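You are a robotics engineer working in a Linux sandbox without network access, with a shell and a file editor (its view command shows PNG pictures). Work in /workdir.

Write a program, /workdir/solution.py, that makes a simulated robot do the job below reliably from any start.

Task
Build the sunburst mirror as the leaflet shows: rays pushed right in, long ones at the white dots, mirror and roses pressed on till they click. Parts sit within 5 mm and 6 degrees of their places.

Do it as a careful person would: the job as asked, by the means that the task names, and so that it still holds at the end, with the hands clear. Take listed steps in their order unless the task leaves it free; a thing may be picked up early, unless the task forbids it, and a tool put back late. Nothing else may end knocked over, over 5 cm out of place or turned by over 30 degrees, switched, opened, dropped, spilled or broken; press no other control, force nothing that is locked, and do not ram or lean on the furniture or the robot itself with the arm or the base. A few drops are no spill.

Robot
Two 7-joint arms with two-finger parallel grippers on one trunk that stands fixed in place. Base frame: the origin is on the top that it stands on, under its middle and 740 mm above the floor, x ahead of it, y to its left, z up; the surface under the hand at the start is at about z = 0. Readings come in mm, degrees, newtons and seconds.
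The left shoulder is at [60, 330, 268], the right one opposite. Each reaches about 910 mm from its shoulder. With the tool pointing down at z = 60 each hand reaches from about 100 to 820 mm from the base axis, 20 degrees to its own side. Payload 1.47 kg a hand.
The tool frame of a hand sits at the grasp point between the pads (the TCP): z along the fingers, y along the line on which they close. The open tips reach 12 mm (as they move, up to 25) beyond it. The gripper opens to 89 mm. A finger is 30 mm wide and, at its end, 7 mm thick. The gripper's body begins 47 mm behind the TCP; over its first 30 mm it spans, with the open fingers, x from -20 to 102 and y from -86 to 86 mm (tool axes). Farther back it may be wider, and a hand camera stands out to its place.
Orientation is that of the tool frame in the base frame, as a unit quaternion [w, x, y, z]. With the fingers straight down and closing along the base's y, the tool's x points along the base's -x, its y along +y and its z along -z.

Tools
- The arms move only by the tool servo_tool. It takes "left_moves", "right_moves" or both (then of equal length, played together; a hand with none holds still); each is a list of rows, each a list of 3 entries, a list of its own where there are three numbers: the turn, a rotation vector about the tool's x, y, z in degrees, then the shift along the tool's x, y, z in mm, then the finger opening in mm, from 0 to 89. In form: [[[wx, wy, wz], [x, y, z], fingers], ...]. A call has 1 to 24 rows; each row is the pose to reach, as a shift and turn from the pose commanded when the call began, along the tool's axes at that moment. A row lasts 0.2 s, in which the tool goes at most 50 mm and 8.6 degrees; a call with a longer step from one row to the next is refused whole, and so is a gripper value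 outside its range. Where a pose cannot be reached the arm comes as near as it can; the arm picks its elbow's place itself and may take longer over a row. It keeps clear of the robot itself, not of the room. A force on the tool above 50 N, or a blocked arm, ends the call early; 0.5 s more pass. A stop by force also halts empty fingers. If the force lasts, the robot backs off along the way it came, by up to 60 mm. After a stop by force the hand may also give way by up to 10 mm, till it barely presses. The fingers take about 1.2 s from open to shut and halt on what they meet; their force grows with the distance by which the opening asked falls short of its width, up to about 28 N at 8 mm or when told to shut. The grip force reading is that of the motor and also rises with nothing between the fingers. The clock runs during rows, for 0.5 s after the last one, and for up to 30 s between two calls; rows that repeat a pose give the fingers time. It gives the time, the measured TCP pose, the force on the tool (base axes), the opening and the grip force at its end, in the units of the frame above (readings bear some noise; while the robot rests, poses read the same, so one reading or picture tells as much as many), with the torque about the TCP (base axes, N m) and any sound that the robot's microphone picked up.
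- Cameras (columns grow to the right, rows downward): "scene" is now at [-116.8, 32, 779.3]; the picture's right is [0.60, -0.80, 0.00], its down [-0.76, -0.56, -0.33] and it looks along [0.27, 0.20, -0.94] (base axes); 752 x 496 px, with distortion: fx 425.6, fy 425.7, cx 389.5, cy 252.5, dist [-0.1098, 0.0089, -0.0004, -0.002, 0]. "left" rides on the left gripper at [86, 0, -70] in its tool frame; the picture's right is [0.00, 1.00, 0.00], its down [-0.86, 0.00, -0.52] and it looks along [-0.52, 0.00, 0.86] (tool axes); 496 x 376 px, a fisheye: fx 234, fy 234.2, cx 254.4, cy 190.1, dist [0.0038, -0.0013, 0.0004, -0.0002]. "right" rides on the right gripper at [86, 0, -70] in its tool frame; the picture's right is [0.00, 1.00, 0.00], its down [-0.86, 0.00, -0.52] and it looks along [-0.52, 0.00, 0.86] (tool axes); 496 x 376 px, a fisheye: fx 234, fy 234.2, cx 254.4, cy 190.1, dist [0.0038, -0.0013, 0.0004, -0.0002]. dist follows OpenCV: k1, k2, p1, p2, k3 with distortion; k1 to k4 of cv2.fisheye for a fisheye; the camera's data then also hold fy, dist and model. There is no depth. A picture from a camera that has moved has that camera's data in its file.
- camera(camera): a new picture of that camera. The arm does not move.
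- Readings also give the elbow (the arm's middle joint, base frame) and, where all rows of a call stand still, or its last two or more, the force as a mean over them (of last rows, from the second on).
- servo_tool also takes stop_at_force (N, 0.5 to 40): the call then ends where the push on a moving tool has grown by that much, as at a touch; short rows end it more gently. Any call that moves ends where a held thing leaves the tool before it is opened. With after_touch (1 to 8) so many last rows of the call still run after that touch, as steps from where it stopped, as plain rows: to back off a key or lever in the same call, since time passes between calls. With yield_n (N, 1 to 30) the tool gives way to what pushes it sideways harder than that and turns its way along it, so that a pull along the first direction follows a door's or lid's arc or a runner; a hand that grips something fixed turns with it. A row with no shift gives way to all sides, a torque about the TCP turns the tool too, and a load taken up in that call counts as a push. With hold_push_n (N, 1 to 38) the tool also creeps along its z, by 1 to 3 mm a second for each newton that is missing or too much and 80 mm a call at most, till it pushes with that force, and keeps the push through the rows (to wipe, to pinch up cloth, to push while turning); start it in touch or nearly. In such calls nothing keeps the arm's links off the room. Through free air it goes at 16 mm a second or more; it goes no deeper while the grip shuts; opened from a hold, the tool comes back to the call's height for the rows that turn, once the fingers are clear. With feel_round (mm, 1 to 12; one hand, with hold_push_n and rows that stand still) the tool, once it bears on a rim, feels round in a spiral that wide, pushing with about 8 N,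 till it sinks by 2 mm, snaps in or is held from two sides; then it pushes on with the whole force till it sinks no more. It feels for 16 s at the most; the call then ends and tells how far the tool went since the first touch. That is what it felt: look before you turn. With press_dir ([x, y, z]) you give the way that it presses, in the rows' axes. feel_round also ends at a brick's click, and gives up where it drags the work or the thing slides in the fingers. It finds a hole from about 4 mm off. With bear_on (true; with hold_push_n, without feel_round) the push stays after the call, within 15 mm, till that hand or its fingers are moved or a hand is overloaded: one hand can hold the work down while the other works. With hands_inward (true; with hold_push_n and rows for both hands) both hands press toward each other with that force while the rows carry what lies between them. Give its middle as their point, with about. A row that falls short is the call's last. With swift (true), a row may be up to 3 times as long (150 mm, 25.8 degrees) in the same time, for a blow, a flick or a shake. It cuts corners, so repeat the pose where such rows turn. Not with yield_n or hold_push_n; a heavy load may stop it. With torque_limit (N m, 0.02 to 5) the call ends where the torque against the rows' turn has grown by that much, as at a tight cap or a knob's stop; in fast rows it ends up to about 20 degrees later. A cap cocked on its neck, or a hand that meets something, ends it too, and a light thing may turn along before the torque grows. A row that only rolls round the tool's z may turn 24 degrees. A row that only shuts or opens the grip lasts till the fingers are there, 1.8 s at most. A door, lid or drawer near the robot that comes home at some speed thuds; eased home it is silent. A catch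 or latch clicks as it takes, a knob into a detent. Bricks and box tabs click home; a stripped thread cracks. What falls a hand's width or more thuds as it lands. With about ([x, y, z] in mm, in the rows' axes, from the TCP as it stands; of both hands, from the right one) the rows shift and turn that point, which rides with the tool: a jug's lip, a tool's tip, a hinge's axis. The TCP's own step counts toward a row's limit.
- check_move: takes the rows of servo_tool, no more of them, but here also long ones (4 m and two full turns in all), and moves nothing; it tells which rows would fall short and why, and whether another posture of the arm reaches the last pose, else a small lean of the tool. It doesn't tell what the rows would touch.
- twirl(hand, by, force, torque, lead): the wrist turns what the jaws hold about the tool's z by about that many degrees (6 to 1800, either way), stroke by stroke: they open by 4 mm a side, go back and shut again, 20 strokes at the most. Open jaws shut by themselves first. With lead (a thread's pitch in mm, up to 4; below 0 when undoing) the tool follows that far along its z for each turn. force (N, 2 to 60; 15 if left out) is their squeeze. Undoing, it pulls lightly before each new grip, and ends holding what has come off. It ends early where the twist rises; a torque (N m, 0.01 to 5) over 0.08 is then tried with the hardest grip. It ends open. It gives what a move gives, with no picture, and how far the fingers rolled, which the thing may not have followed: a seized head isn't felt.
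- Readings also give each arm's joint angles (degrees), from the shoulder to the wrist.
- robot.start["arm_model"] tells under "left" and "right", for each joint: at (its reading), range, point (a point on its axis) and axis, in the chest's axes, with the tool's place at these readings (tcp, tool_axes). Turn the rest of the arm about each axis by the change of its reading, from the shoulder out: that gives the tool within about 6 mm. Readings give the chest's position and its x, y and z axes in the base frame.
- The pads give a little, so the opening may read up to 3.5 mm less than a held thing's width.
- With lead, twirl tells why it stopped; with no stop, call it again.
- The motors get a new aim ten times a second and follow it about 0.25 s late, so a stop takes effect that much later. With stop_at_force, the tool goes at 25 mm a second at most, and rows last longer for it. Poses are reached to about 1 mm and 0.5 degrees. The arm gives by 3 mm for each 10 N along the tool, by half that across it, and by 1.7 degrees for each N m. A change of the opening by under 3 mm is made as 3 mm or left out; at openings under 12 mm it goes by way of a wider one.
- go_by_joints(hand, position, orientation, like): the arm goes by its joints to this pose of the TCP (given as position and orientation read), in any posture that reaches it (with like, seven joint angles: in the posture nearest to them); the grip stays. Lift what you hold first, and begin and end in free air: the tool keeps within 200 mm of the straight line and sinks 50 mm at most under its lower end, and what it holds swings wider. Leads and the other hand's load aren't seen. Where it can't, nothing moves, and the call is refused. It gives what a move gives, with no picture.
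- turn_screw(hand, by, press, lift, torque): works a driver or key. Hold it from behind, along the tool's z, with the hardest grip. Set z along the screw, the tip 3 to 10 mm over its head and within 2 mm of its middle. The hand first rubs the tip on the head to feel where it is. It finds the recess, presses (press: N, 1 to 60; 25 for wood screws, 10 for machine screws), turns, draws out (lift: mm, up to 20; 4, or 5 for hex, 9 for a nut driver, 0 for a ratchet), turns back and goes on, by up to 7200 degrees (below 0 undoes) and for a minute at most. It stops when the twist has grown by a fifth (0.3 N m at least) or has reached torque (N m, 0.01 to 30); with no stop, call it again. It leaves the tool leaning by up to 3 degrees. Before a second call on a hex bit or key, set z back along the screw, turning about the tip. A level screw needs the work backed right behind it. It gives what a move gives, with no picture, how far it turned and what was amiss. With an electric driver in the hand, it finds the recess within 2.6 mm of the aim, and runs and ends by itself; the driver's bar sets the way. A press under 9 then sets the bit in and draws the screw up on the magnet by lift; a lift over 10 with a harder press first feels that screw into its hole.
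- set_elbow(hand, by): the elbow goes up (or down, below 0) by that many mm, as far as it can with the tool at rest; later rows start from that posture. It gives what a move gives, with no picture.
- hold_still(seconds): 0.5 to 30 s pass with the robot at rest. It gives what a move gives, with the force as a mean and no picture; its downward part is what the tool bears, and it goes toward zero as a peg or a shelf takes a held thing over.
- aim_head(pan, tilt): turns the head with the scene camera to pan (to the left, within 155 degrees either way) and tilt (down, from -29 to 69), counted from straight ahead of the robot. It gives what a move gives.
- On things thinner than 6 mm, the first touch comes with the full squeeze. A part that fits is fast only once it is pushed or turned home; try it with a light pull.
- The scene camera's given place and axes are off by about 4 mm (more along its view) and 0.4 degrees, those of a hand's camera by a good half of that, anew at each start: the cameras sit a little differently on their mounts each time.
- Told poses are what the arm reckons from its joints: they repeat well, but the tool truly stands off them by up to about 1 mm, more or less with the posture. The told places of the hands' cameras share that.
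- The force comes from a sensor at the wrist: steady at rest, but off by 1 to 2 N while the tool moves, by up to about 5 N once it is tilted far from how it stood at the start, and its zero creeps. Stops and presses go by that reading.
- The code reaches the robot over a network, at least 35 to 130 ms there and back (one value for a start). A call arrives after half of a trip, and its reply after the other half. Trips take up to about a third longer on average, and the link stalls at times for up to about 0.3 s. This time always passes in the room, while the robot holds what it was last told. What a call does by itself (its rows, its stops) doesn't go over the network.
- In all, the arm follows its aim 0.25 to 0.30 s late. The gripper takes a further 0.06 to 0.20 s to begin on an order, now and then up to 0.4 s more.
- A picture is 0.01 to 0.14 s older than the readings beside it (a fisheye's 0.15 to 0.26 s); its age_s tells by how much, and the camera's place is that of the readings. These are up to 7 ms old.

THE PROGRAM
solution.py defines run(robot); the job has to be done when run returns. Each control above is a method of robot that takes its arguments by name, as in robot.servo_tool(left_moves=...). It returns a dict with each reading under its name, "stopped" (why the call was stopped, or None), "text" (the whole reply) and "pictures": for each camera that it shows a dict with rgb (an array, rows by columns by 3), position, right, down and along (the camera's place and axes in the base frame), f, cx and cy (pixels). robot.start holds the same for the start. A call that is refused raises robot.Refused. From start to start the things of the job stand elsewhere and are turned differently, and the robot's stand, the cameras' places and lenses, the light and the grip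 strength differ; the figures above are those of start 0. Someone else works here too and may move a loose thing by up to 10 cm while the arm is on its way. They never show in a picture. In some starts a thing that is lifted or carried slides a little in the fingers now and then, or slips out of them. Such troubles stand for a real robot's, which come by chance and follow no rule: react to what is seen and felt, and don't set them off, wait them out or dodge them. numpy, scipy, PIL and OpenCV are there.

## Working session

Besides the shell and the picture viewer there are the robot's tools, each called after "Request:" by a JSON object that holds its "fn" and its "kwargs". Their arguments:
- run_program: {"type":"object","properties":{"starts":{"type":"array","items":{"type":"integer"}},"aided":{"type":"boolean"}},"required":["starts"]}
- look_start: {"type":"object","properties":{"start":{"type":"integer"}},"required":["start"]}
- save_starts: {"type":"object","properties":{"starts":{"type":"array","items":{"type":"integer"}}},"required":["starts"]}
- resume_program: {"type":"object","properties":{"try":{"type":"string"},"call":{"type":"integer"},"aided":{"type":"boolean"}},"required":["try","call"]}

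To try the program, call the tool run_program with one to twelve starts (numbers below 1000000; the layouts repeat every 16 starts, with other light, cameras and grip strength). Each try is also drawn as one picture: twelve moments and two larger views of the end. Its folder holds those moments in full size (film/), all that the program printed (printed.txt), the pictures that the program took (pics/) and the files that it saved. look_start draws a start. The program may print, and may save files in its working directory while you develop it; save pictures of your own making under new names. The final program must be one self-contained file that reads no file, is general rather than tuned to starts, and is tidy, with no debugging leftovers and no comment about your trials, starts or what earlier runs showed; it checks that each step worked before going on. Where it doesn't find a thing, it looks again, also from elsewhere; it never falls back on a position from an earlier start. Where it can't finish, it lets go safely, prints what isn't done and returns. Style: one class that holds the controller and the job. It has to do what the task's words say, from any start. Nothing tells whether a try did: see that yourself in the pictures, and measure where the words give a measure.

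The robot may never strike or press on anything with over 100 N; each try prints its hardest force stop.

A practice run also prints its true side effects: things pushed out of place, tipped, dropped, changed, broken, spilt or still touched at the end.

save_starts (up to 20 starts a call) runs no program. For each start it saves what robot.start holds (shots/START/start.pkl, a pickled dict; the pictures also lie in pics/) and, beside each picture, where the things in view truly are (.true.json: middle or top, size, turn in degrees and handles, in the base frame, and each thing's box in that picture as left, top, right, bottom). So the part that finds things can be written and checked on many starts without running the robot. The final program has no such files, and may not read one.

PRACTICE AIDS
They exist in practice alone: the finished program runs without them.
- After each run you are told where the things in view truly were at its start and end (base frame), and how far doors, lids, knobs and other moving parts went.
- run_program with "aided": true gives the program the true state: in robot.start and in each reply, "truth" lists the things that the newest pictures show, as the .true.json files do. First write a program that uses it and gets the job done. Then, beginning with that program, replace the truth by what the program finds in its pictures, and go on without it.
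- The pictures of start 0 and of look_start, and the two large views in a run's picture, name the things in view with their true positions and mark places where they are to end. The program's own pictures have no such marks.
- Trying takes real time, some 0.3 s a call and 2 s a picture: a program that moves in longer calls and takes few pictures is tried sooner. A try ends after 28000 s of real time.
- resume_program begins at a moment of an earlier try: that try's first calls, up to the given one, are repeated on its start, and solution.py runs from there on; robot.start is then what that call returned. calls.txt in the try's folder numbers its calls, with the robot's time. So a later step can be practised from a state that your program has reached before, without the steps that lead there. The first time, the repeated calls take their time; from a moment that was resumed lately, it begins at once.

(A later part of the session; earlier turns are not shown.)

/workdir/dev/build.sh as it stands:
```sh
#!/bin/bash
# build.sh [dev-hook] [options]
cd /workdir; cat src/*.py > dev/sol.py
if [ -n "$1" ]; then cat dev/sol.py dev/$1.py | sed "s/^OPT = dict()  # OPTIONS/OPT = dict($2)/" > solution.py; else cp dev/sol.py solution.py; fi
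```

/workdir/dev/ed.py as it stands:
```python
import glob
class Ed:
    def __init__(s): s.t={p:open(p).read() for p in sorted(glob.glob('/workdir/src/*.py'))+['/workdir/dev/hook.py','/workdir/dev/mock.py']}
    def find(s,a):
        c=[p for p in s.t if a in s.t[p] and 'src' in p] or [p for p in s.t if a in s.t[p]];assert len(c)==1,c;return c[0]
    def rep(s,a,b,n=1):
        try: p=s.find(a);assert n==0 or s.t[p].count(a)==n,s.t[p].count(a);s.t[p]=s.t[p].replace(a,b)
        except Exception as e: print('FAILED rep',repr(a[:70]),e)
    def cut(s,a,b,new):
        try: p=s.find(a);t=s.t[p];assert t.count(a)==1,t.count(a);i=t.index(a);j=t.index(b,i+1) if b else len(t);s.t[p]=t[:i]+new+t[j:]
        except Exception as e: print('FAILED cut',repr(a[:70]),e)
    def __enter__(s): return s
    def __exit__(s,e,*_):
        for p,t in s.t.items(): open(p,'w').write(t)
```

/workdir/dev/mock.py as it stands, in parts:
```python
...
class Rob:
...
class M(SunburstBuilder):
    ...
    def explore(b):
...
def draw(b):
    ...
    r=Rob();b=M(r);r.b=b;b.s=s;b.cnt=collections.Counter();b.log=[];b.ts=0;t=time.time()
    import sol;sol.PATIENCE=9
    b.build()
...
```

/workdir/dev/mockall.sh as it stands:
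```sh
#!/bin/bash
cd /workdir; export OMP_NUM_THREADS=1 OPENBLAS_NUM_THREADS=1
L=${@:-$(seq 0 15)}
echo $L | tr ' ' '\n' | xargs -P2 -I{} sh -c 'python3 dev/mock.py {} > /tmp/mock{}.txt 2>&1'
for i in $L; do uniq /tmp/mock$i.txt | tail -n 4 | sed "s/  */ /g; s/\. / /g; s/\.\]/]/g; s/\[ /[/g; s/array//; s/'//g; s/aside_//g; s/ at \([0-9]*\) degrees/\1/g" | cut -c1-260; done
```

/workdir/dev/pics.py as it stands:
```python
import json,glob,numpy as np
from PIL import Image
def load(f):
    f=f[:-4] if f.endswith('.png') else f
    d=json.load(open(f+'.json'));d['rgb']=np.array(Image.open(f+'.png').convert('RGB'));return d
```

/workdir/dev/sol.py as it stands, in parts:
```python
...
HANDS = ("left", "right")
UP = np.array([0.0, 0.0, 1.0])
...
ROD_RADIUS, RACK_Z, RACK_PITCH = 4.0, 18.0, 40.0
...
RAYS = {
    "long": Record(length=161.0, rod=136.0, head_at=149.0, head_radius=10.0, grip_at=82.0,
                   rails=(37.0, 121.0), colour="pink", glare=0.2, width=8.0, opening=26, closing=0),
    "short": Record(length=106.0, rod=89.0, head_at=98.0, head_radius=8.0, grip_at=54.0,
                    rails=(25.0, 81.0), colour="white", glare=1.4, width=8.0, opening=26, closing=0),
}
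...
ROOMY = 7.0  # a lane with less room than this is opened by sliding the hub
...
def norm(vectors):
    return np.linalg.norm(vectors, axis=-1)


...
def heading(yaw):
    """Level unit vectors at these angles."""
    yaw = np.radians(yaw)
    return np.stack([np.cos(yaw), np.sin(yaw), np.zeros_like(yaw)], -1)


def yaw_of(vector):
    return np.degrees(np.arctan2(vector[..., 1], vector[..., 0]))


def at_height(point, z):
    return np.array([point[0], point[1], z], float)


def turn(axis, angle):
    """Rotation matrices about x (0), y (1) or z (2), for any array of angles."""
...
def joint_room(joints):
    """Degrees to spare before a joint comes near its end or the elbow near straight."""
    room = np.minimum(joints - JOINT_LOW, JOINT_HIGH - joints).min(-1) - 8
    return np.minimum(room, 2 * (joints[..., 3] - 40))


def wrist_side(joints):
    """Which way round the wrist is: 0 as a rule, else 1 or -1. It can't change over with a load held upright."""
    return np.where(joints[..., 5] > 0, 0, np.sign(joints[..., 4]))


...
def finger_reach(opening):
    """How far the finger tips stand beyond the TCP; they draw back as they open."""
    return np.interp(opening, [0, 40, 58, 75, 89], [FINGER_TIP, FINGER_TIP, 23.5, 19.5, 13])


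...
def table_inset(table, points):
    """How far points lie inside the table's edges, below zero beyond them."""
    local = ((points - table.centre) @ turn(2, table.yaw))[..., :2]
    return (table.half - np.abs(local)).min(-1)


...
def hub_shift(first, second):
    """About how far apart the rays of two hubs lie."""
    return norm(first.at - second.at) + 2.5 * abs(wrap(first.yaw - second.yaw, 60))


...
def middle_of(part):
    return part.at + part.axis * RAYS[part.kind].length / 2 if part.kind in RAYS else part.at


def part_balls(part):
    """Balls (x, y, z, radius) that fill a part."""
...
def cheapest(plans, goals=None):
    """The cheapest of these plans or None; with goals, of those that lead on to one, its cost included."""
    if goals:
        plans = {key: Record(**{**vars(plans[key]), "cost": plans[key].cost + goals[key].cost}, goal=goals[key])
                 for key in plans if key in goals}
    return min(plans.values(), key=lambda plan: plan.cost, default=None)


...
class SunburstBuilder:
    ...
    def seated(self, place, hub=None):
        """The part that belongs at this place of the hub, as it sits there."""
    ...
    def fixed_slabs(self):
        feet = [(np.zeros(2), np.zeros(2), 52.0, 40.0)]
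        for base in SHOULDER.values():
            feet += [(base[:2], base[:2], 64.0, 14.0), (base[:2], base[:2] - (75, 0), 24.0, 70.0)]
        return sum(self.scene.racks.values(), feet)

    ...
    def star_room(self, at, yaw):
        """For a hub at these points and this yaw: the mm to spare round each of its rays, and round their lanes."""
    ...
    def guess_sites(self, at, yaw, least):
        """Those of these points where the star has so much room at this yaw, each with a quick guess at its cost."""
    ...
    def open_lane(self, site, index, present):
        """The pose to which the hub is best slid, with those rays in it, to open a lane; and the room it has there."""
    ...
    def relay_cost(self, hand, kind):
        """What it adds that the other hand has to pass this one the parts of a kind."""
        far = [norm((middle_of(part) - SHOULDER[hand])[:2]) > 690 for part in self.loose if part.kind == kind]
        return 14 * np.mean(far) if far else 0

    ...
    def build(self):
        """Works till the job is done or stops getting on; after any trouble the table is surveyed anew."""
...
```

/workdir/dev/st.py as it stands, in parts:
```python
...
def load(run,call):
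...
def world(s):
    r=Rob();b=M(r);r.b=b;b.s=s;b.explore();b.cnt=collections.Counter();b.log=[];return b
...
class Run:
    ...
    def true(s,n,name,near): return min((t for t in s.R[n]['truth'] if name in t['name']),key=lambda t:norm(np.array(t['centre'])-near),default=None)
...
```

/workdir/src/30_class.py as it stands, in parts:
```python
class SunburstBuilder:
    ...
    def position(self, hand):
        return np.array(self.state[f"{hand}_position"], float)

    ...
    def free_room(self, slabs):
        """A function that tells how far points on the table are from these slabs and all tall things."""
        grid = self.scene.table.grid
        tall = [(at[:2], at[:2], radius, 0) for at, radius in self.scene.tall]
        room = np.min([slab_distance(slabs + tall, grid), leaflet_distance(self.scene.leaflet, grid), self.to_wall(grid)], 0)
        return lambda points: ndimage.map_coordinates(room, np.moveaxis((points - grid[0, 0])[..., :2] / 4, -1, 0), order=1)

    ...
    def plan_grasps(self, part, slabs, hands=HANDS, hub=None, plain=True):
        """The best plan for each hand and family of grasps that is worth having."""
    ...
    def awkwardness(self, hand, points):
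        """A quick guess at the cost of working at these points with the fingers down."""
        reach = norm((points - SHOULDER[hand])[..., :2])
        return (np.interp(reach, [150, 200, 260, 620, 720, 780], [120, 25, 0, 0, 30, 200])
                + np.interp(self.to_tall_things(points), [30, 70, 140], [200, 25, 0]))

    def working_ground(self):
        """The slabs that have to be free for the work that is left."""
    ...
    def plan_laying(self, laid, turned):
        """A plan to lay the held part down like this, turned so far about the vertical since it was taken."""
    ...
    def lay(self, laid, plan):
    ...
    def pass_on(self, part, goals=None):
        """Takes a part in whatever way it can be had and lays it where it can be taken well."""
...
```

```bash
cd /workdir; cat > /tmp/e1.py <<'E'
from ed import Ed
with Ed() as e:
    e.cut('''    def lay_aside(self, goals=None):''','''    def pass_on(self''','''    def laying_poses(self, part, slabs, cost_at):
        """Poses for a part on free spots off the star's ground, each with its turn and cost, the cheapest first."""
        room = self.free_room(slabs + ([] if part is self.hub else self.working_ground()))
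        spots = self.scene.table.grid[::4, ::4].reshape(-1, 3)
        spots = spots[(room(spots) > 28) & (table_inset(self.scene.table, spots) > 50)]
        turns = self.random.uniform(-180, 180, len(spots))
        balls = part_balls(part)
        points = spots[:, None] + (balls[:, :3] - middle_of(part)) @ turn(2, turns).transpose(0, 2, 1)
        spare = (np.minimum(room(points), table_inset(self.scene.table, points) - 10) - balls[:, 3]).min(1)
        cost = 60 * np.exp(-spare / 15) + cost_at(spots)
        for i in [i for i in np.argsort(cost) if spare[i] > 12][:80]:
            if part.kind in RAYS:
                ray = RAYS[part.kind]
                axis = heading(yaw_of(part.axis) + turns[i]) + (ray.head_radius - ROD_RADIUS) / ray.head_at * UP
                tip = at_height(spots[i] - axis * ray.length / 2, ROD_RADIUS)
                yield Record(kind=part.kind, at=tip, axis=axis / norm(axis)), turns[i], cost[i]
            else:
                yield Record(kind=part.kind, at=spots[i], yaw=part.yaw + turns[i]), turns[i], cost[i]

    def lay_aside(self, goals=None):
        """Lays the held part where it can be taken to suit one of the goals, or else anywhere close by."""
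        part, giver = self.held.part, self.held.hand
        taker = cheapest(goals).hand if goals else min(HANDS, key=lambda hand: self.awkwardness(hand, self.site.at))
        slabs = self.slabs(without=part)
        for hand, aims, homesick in ((taker, goals, 0.01), (giver, None, 0.2)):
            def cost_at(spots):
                return (self.awkwardness(giver, spots) + self.awkwardness(hand, spots)
                        + 0.01 * norm(spots - self.site.at) + homesick * norm(spots - self.position(giver)))

            options = []
            for laid, turned, cost in self.laying_poses(part, slabs, cost_at):
                plan = self.plan_laying(laid, turned)
                retake = plan and cheapest(self.plan_grasps(laid, slabs, [hand]), aims)
                if retake and not wrist_side(retake.joints):
                    options.append((cost + plan.cost + retake.cost, laid, plan))
                if len(options) == 6:
                    break
            if options:
                return self.lay(*min(options, key=lambda option: option[0])[1:])
        raise RuntimeError(f"there is no spot to lay a part ({part.kind}) down")

''')
    e.rep('''        track = [point for begin, end in legs
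                 for point in np.linspace(begin, end, int(max(norm(end - begin) / pace, norm(twist) / 8)) + 2)[1:]]
''','''        least = norm(twist) / 8 / len(legs)
        track = [point for begin, end in legs
                 for point in np.linspace(begin, end, int(max(norm(end - begin) / pace, least)) + 2)[1:]]
''')
E
dev/py /tmp/e1.py; sed -i 's/homesick/per_mm/g' src/30_class.py; dev/build.sh; time dev/mockall.sh 2 9 6 8
```

```text
Looking again: a part (short) could not be taken.
Not fitted: short150, short210, short270, short330, mirror0, rose0, rose120, rose240.
2 (([362., 324]), np.float64(26.0), 317, 35) {long: 2, hub: 1, short: 56, trouble: 8} l13 l24 l9 l23 r16 r6 l18 l9 l16 calls 987 worst [20 10 69 12 49 -41] top 187 t 12 340
Looking again: a part (short) could not be taken.
Not fitted: short90, short150, short210, short270, short330, mirror0, rose0, rose120, rose240.
9 (([380., 256]), np.float64(42.0), 181, 41) {rose: 1, hub: 1, short: 55, trouble: 8} l9 l51 l36 r30 r6 r10 r12 l9 calls 913 worst [15 12 35 17 49 14] top 141 t 13 412
The sunburst mirror is built.
6 (([-94., 698]), np.float64(22.0), 605, 14) {short: 1, hub: 4} l37 l25 l10 l21 l41 l26 l20 l7 l33 l6 l17 l11 l22 l63 l35 l12 l34 calls 418 worst [-4 1 19 14 52 4] top 170 t 15 34
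Looking again: there is no room to build.
nosite
real	6m52.995s
user	12m15.797s
sys	0m43.403s
```

```bash
cd /workdir; cat > /tmp/e1.py <<'E'
from ed import Ed
with Ed() as e:
    e.rep("if depth <= finger_reach(opening) - (part.kind in RAYS) else None","if depth <= finger_reach(opening) else None")
    e.rep("cost += min(plan.cost + self.relay_cost(plan.hand, self.places[i].kind) for plan in plans)",
          "cost += min(plan.cost + 2 * abs(plan.style.pitch) + self.relay_cost(plan.hand, self.places[i].kind)\n                        for plan in plans)")
E
dev/py /tmp/e1.py; dev/build.sh; sed -i 's/sol.PATIENCE=9/sol.PATIENCE=9;sol.MOST_TROUBLES=1/' dev/mock.py; time dev/mockall.sh 2 9; cat /tmp/w4.py; cat > /tmp/d3.py <<'E'
from mock import *
r=Rob();b=M(r);r.b=b;b.s=8;b.cnt=collections.Counter();b.log=[];b.ts=0
b.explore();cv2.imwrite('/tmp/wf.png',cv2.resize(draw(b),None,fx=1.6,fy=1.6))
print(b.scene.table.centre,b.scene.table.half,b.scene.table.yaw,b.scene.racks,b.scene.tall)
E
dev/py /tmp/d3.py
```

```text
The sunburst mirror is built.
2 (([362., 324]), np.float64(26.0), 407, 35) {long: 2, hub: 1, short: 4, mirror: 1} l13 l24 l9 l23 r16 r6 l18 l9 l16 l23 r10 r12 l18 l12 l8 l19 l13 calls 495 worst [19 2 37 12 49 -41] top 187 t 13 53
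The sunburst mirror is built.
9 (([270., -686]), np.float64(16.0), 220, 19) {short: 3, rose: 1, hub: 1} r9 r11 r15 r20 r7 r10 r23 r5 r15 r9 r7 r8 r31 r9 r6 r6 r5 calls 391 worst [22 4 33 97 52 -14] top 170 t 13 40
from st import *
for s in map(int,sys.argv[1:]):
    b=world(s);t=time.time()
    try: S=b.site=b.choose_site()
    except RuntimeError as e: print(s,e);continue
    print(s,S.at,S.yaw,round(S.cost),round(S.spare),[(x.place.angle,x.hub.at[:2]-S.at[:2],int(x.hub.yaw-S.yaw),round(x.spare)) for x in S.steps if x.hub is not S],[p.kind for p in b.strays()],round(time.time()-t))
[82 248 0] [354 696] 0.0 {'long': [(([159., 81]), ([382., 32]), 7.0, 18.0), (([141., -1]), ([364., -50]), 7.0, 18.0), (([159., 81]), ([141., -1]), 7.0, 6.0), (([382., 32]), ([364., -50]), 7.0, 6.0)], 'short': [(([336., 584]), ([108., 596]), 7.0, 18.0), (([338., 640]), ([111., 652]), 7.0, 18.0), (([336., 584]), ([338., 640]), 7.0, 6.0), (([108., 596]), ([111., 652]), 7.0, 6.0)]} [(([-135., 826., 0]), 37.0)]
real	0m54.236s
user	1m31.665s
sys	0m2.610s
```

View /tmp/wf.png

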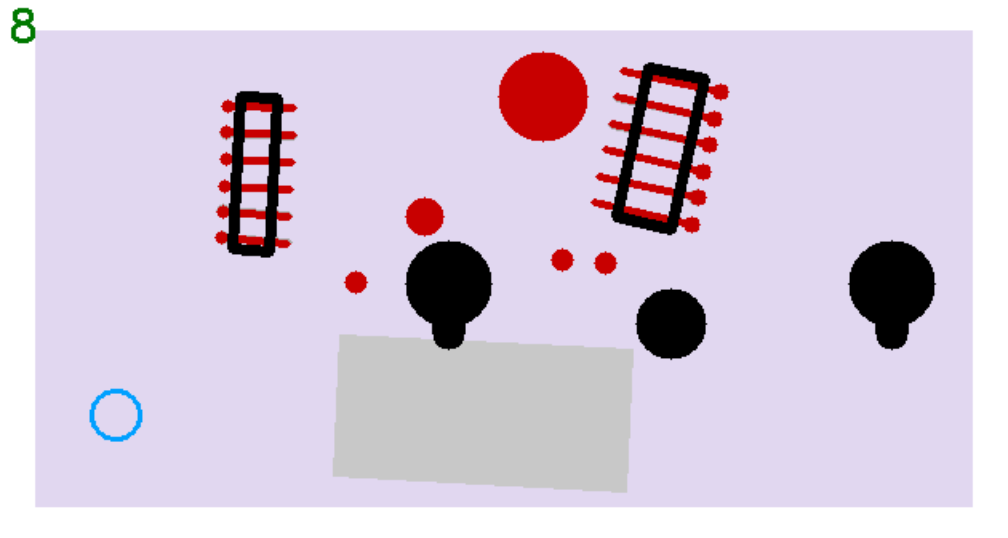

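```bash
cd /workdir; cat dev/st.py; cat > /tmp/d4.py <<'E'
from st import *
import pickle
A=pickle.load(open('/workdir/runs/021_start1/replies.pkl','rb'))
for n,name,o in A[::-1]:
    if o.get('truth') and len(o['truth'])>10:
        for t in o['truth']: print(t['name'],t['centre'],t['size'],t['tilt'],t['yaw'])
        break
E
dev/py /tmp/d4.py
```

```text
"""load(run, call) -> builder in the state of that moment, with a mock robot."""
import sys,glob,re;sys.path.insert(0,'/workdir/dev')
from mock import *
def load(run,call):
    calls=sorted(int(re.findall(r'state(\d+)',f)[0]) for f in glob.glob(f'/workdir/runs/{run}/state*.pkl'));call=max(c for c in calls if c<=call)
    d=pickle.load(open(f'/workdir/runs/{run}/state{call}.pkl','rb'));w=pickle.load(open(f"/workdir/runs/{run}/world{d['world']}.pkl",'rb'))
    r=Rob();b=M(r);r.b=b;b.cnt=collections.Counter();b.log=[];b.s=run
    b.scene=Record(table=w[0],leaflet=w[1],tall=w[2],racks=d.pop('racks'));vars(b).update(d);b.snap_to_racks()
    b.R={n:o for n,name,o in pickle.load(open(f'/workdir/runs/{run}/replies.pkl','rb'))}
    o=b.R[max(n for n in b.R if n<=call and 'left_joint angles' in b.R[n])]
    for h in HANDS: r.q[h]=np.array(o[h+'_joint angles'],float)
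    b.state=r.rep();b.first=b.slabs();return b
def world(s):
    r=Rob();b=M(r);r.b=b;b.s=s;b.explore();b.cnt=collections.Counter();b.log=[];return b
def why(b,part,hands=HANDS,top=6):
    out=[];slabs=b.slabs(without=part)
    for h in hands:
        for st in grasp_styles(part.kind):
            pose=grasp_pose(part,st)
            if pose is None: continue
            p,a=pose;op=KIT[part.kind].opening;g=finger_gap(slabs,p,a,op);q=inverse_kinematics(h,p,a)
            if not len(q): continue
            c=b.clearances(h,q,arm_balls(h,max(op,44)));i=c.min(1).argmax()
            out.append((min(c[i].min(),g),h,(st.spin,st.pitch,st.roll,st.slide),round(g,1),c[i],q[i]))
    for o in sorted(out,key=lambda o:-o[0])[:top]: print(*o[1:])
import pics
class Run:
    def __init__(s,run):
        s.d=f'/workdir/runs/{run}';a=pickle.load(open(s.d+'/replies.pkl','rb'));s.R={n:o for n,_,o in a}
        fs=sorted((f for f in glob.glob(s.d+'/pics/*.png') if '/000_' not in f),key=lambda f:int(f.split('/')[-1].split('_')[0]))
        s.F=dict(zip([n for n,k,_ in a if k=='camera'],fs));s.L=[(int(l[:4]),l[12:].strip()) for l in open(s.d+'/log.txt',errors='ignore') if l[:4].strip().isdigit()]
        s.mounts=pickle.load(open(max(glob.glob(s.d+'/state*.pkl'),key=lambda f:int(re.findall(r'state(\d+)',f)[0])),'rb'))['mounts']
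    def view(s,n):
        f=s.F[n];return remount(read_picture(pics.load(f)),s.mounts.get(f.split('_')[-1][:-4],np.zeros(6)))
    def hand(s,n): return s.F[n].split('_')[-1][:-4]
    def pose(s,n):
        h=s.hand(n);o=s.R[max(k for k in s.R if k<n and h+'_position' in s.R[k])];return np.array(o[h+'_position']),Rotation.from_quat(np.roll(o[h+'_orientation'],-1)).as_matrix()
    def true(s,n,name,near): return min((t for t in s.R[n]['truth'] if name in t['name']),key=lambda t:norm(np.array(t['centre'])-near),default=None)
def vec(t): return np.array(t.strip('[]').replace(',',' ').split(),float)
def tile(ims,n):
    ims=ims+[np.zeros_like(ims[0])]*(-len(ims)%n);return np.vstack([np.hstack(ims[i:i+n]) for i in range(0,len(ims),n)])
sunburst hub [-67.0, -789.0, 16.0] [132.0, 132.0, 33.0] 0 -55.0
long rosebud ray [-118.0, -905.0, 11.0] [161.0, 20.0, 20.0] 1 -113.0
long rosebud ray [-194.0, -801.0, 11.0] [161.0, 20.0, 20.0] 1 -175.0
long rosebud ray [-140.0, -688.0, 11.0] [161.0, 20.0, 20.0] 1 126.0
long rosebud ray [-17.0, -675.0, 11.0] [161.0, 20.0, 20.0] 1 67.0
long rosebud ray [57.0, -775.0, 11.0] [161.0, 20.0, 20.0] 1 7.0
long rosebud ray [7.0, -890.0, 11.0] [161.0, 20.0, 20.0] 1 -53.0
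short pearl ray [-78.0, -690.0, 10.0] [106.0, 16.0, 16.0] 3 98.0
short pearl ray [12.0, -732.0, 11.0] [106.0, 16.0, 16.0] 3 36.0
short pearl ray [22.0, -829.0, 10.0] [106.0, 16.0, 16.0] 3 -24.0
short pearl ray [-155.0, -748.0, 11.0] [106.0, 16.0, 16.0] 2 155.0
short pearl ray [-148.0, -847.0, 10.0] [106.0, 16.0, 16.0] 3 -144.0
short pearl ray [-57.0, -888.0, 10.0] [106.0, 16.0, 16.0] 88 -84.0
round gilt mirror [-67.0, -789.0, 28.0] [58.0, 58.0, 11.0] 0 -47.0
pink paper rose [-116.0, -794.0, 37.0] [33.0, 33.0, 29.0] 0 -40.0
pink paper rose [-38.0, -829.0, 37.0] [33.0, 33.0, 29.0] 0 -87.0
```

```bash
cd /workdir; cat > /tmp/d5.py <<'E'
from st import *
b=world(8)
grid=b.scene.table.grid
S=[s for yaw in range(0,60,2) for s in b.guess_sites(grid,yaw,0)]
tried=[]
for g in sorted(S,key=lambda s:-s.spare):
    if any(hub_shift(g,o)<25 for o in tried): continue
    tried.append(g)
    rays,lanes=(r[:,0] for r in b.star_room(g.at[None],g.yaw))
    print(g.at,g.yaw,round(g.spare,1),round(g.guess),rays,lanes)
    order = sorted(range(12), key=lambda i: (i >= 6, min(lanes[i], ROOMY)))
    for c,i in enumerate(order):
        hub,sp=g,lanes[i]
        if lanes[i]<min(ROOMY,g.spare):
            hub,sp=b.open_lane(g,i,order[:c])
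        pl=b.plan_grasps(b.seated(b.places[i],hub),b.fixed_slabs(),hub=hub)
        if hub is not g or not pl: print('    ',i,hub.at-g.at,hub.yaw-g.yaw,round(sp,1),len(pl))
    if len(tried)>6: break
b.hub.at,b.hub.yaw=tried[0].at,tried[0].yaw
for p in b.places[:12]: p.filled=True
cv2.imwrite('/tmp/wf.png',cv2.resize(draw(b),None,fx=1.6,fy=1.6))
import json
for f in glob.glob('/workdir/shots/8/**/*.true.json',recursive=True):
    for t in json.load(open(f)):
        if 'ray' not in t['name'] or 'rack' in t['name']: print({k:v for k,v in t.items() if k!='box'})
E
dev/py /tmp/d5.py
```

```text
[28 756 0] 52 2.2 1089 [32 5 4 103 2 65 43 8 81 85 2 117] [32 5 -7 83 -4 58 43 -1 68 69 -12 113]
 2 [0 -3 0] 10.0 21.3 0
 4 [-15 -12 0] 0.0 10.0 6
 10 [-36 3 0] 6.0 3.6 5
 7 [3 0 0] 0.0 0.9 0
[-28 692 0] 54 2.2 1155 [92 2 41 33 57 5 76 5 105 55 6 82] [92 -12 16 12 57 -3 62 -0 82 30 -13 65]
 1 [3 0 0] -12.0 21.7 0
 5 [18 12 0] 0.0 8.8 6
 10 [-6 30 0] -8.0 6.3 5
 7 [0 -3 0] 0.0 0.5 0
[-40 692 0] 20 0.4 1349 [78 58 1 40 2 10 118 0 72 83 68 3] [61 58 -16 16 -22 4 111 -2 58 63 49 -4]
 4 [3 42 0] 0.0 19.8 2
 2 [-9 15 0] 12.0 7.1 0
 11 [-33 12 0] 0.0 5.5 6
 7 [3 0 0] 0.0 -0.8 0
Traceback (most recent call last):
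 File "/tmp/d5.py", line 25, in <module>
 if 'ray' not in t['name'] or 'rack' in t['name']: print({k:v for k,v in t.items() if k!='box'})
 ~^^^^^^^^
TypeError: string indices must be integers, not 'str'
```

View /tmp/wf.png

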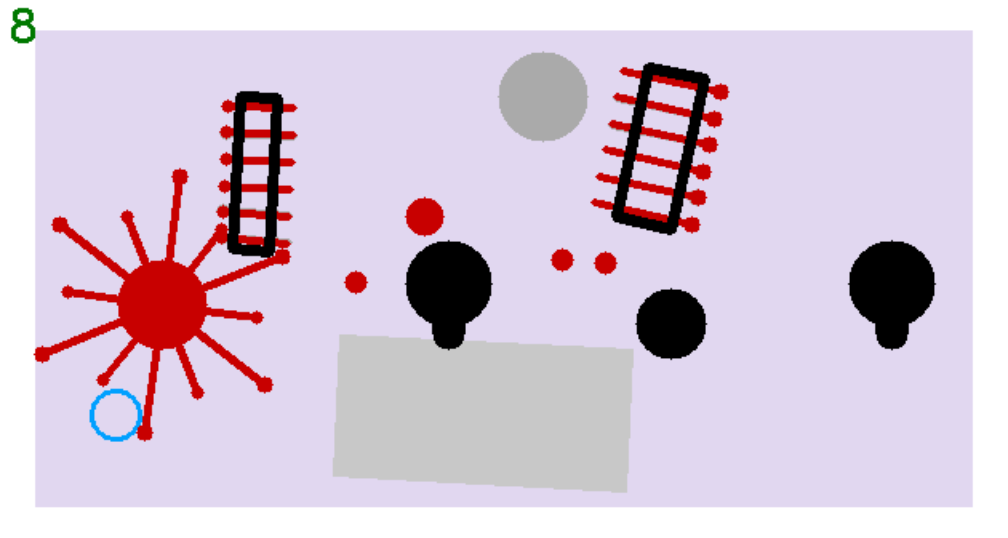

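```bash
cd /workdir; cat > /tmp/d6.py <<'E'
import sys,traceback
from mock import *
class R2(Rob):
    def servo_tool(s,**k):
        h='left' if 'left_moves' in k else 'right';q0=s.q[h].copy()
        o=super().servo_tool(**k)
        if joint_room(s.q[h])<-7: print([f.name for f in traceback.extract_stack()][-6:-3],h,q0,s.q[h],o[h+'_position'])
        return o
s=int(sys.argv[1])
r=R2();b=M(r);r.b=b;b.s=s;b.cnt=collections.Counter();b.log=[];b.ts=0
b.build()
E
export OMP_NUM_THREADS=1 OPENBLAS_NUM_THREADS=1; (dev/py /tmp/d6.py 2 > /tmp/o2 &  dev/py /tmp/d6.py 4 > /tmp/o4; wait); head /tmp/o2 /tmp/o4
```

```text
==> /tmp/o2 <==
['work_toward', 'fit', 'insert_ray'] left [51 -24 -54 151 -27 47 -135] [53 21 -59 135 30 38 -183] [489 386 56]
['work_toward', 'fit', 'insert_ray'] left [53 21 -59 135 30 38 -183] [46 26 -53 133 36 36 -188] [498 390 32]
['insert_ray', 'slide_in', 'advance'] left [46 26 -53 133 36 36 -188] [49 24 -54 136 35 35 -186] [484 384 32]
['insert_ray', 'slide_in', 'feel'] left [49 24 -54 136 35 35 -186] [49 24 -54 136 35 35 -187] [484 384 31]
['insert_ray', 'slide_in', 'feel'] left [49 24 -54 136 35 35 -187] [49 24 -54 136 35 35 -187] [484 384 30]
['insert_ray', 'slide_in', 'feel'] left [49 24 -54 136 35 35 -187] [49 24 -54 136 35 35 -187] [484 384 30]
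['insert_ray', 'slide_in', 'feel'] left [49 24 -54 136 35 35 -187] [49 24 -54 136 36 34 -187] [484 384 29]
['insert_ray', 'slide_in', 'feel'] left [49 24 -54 136 36 34 -187] [49 24 -53 136 36 34 -187] [484 384 28]
['insert_ray', 'slide_in', 'advance'] left [49 24 -53 136 36 34 -187] [51 23 -55 138 35 33 -186] [475 379 28]
['slide_in', 'let_go', 'set_fingers'] left [51 23 -55 138 35 33 -186] [51 23 -55 138 35 33 -186] [475 379 28]

==> /tmp/o4 <==
['fetch', 'fetch', 'take'] left [33 -4 -109 160 -50 6 -126] [-109 -28 51 163 38 26 -190] [193 648 107]
The sunburst mirror is built.
```

```bash
cd /workdir; rm -rf src_022; cp -r src src_022; dev/build.sh hook "troubles=4,cap=3400"; python3 -c "import ast;ast.parse(open('solution.py').read())"
```

```text
(no output)
```

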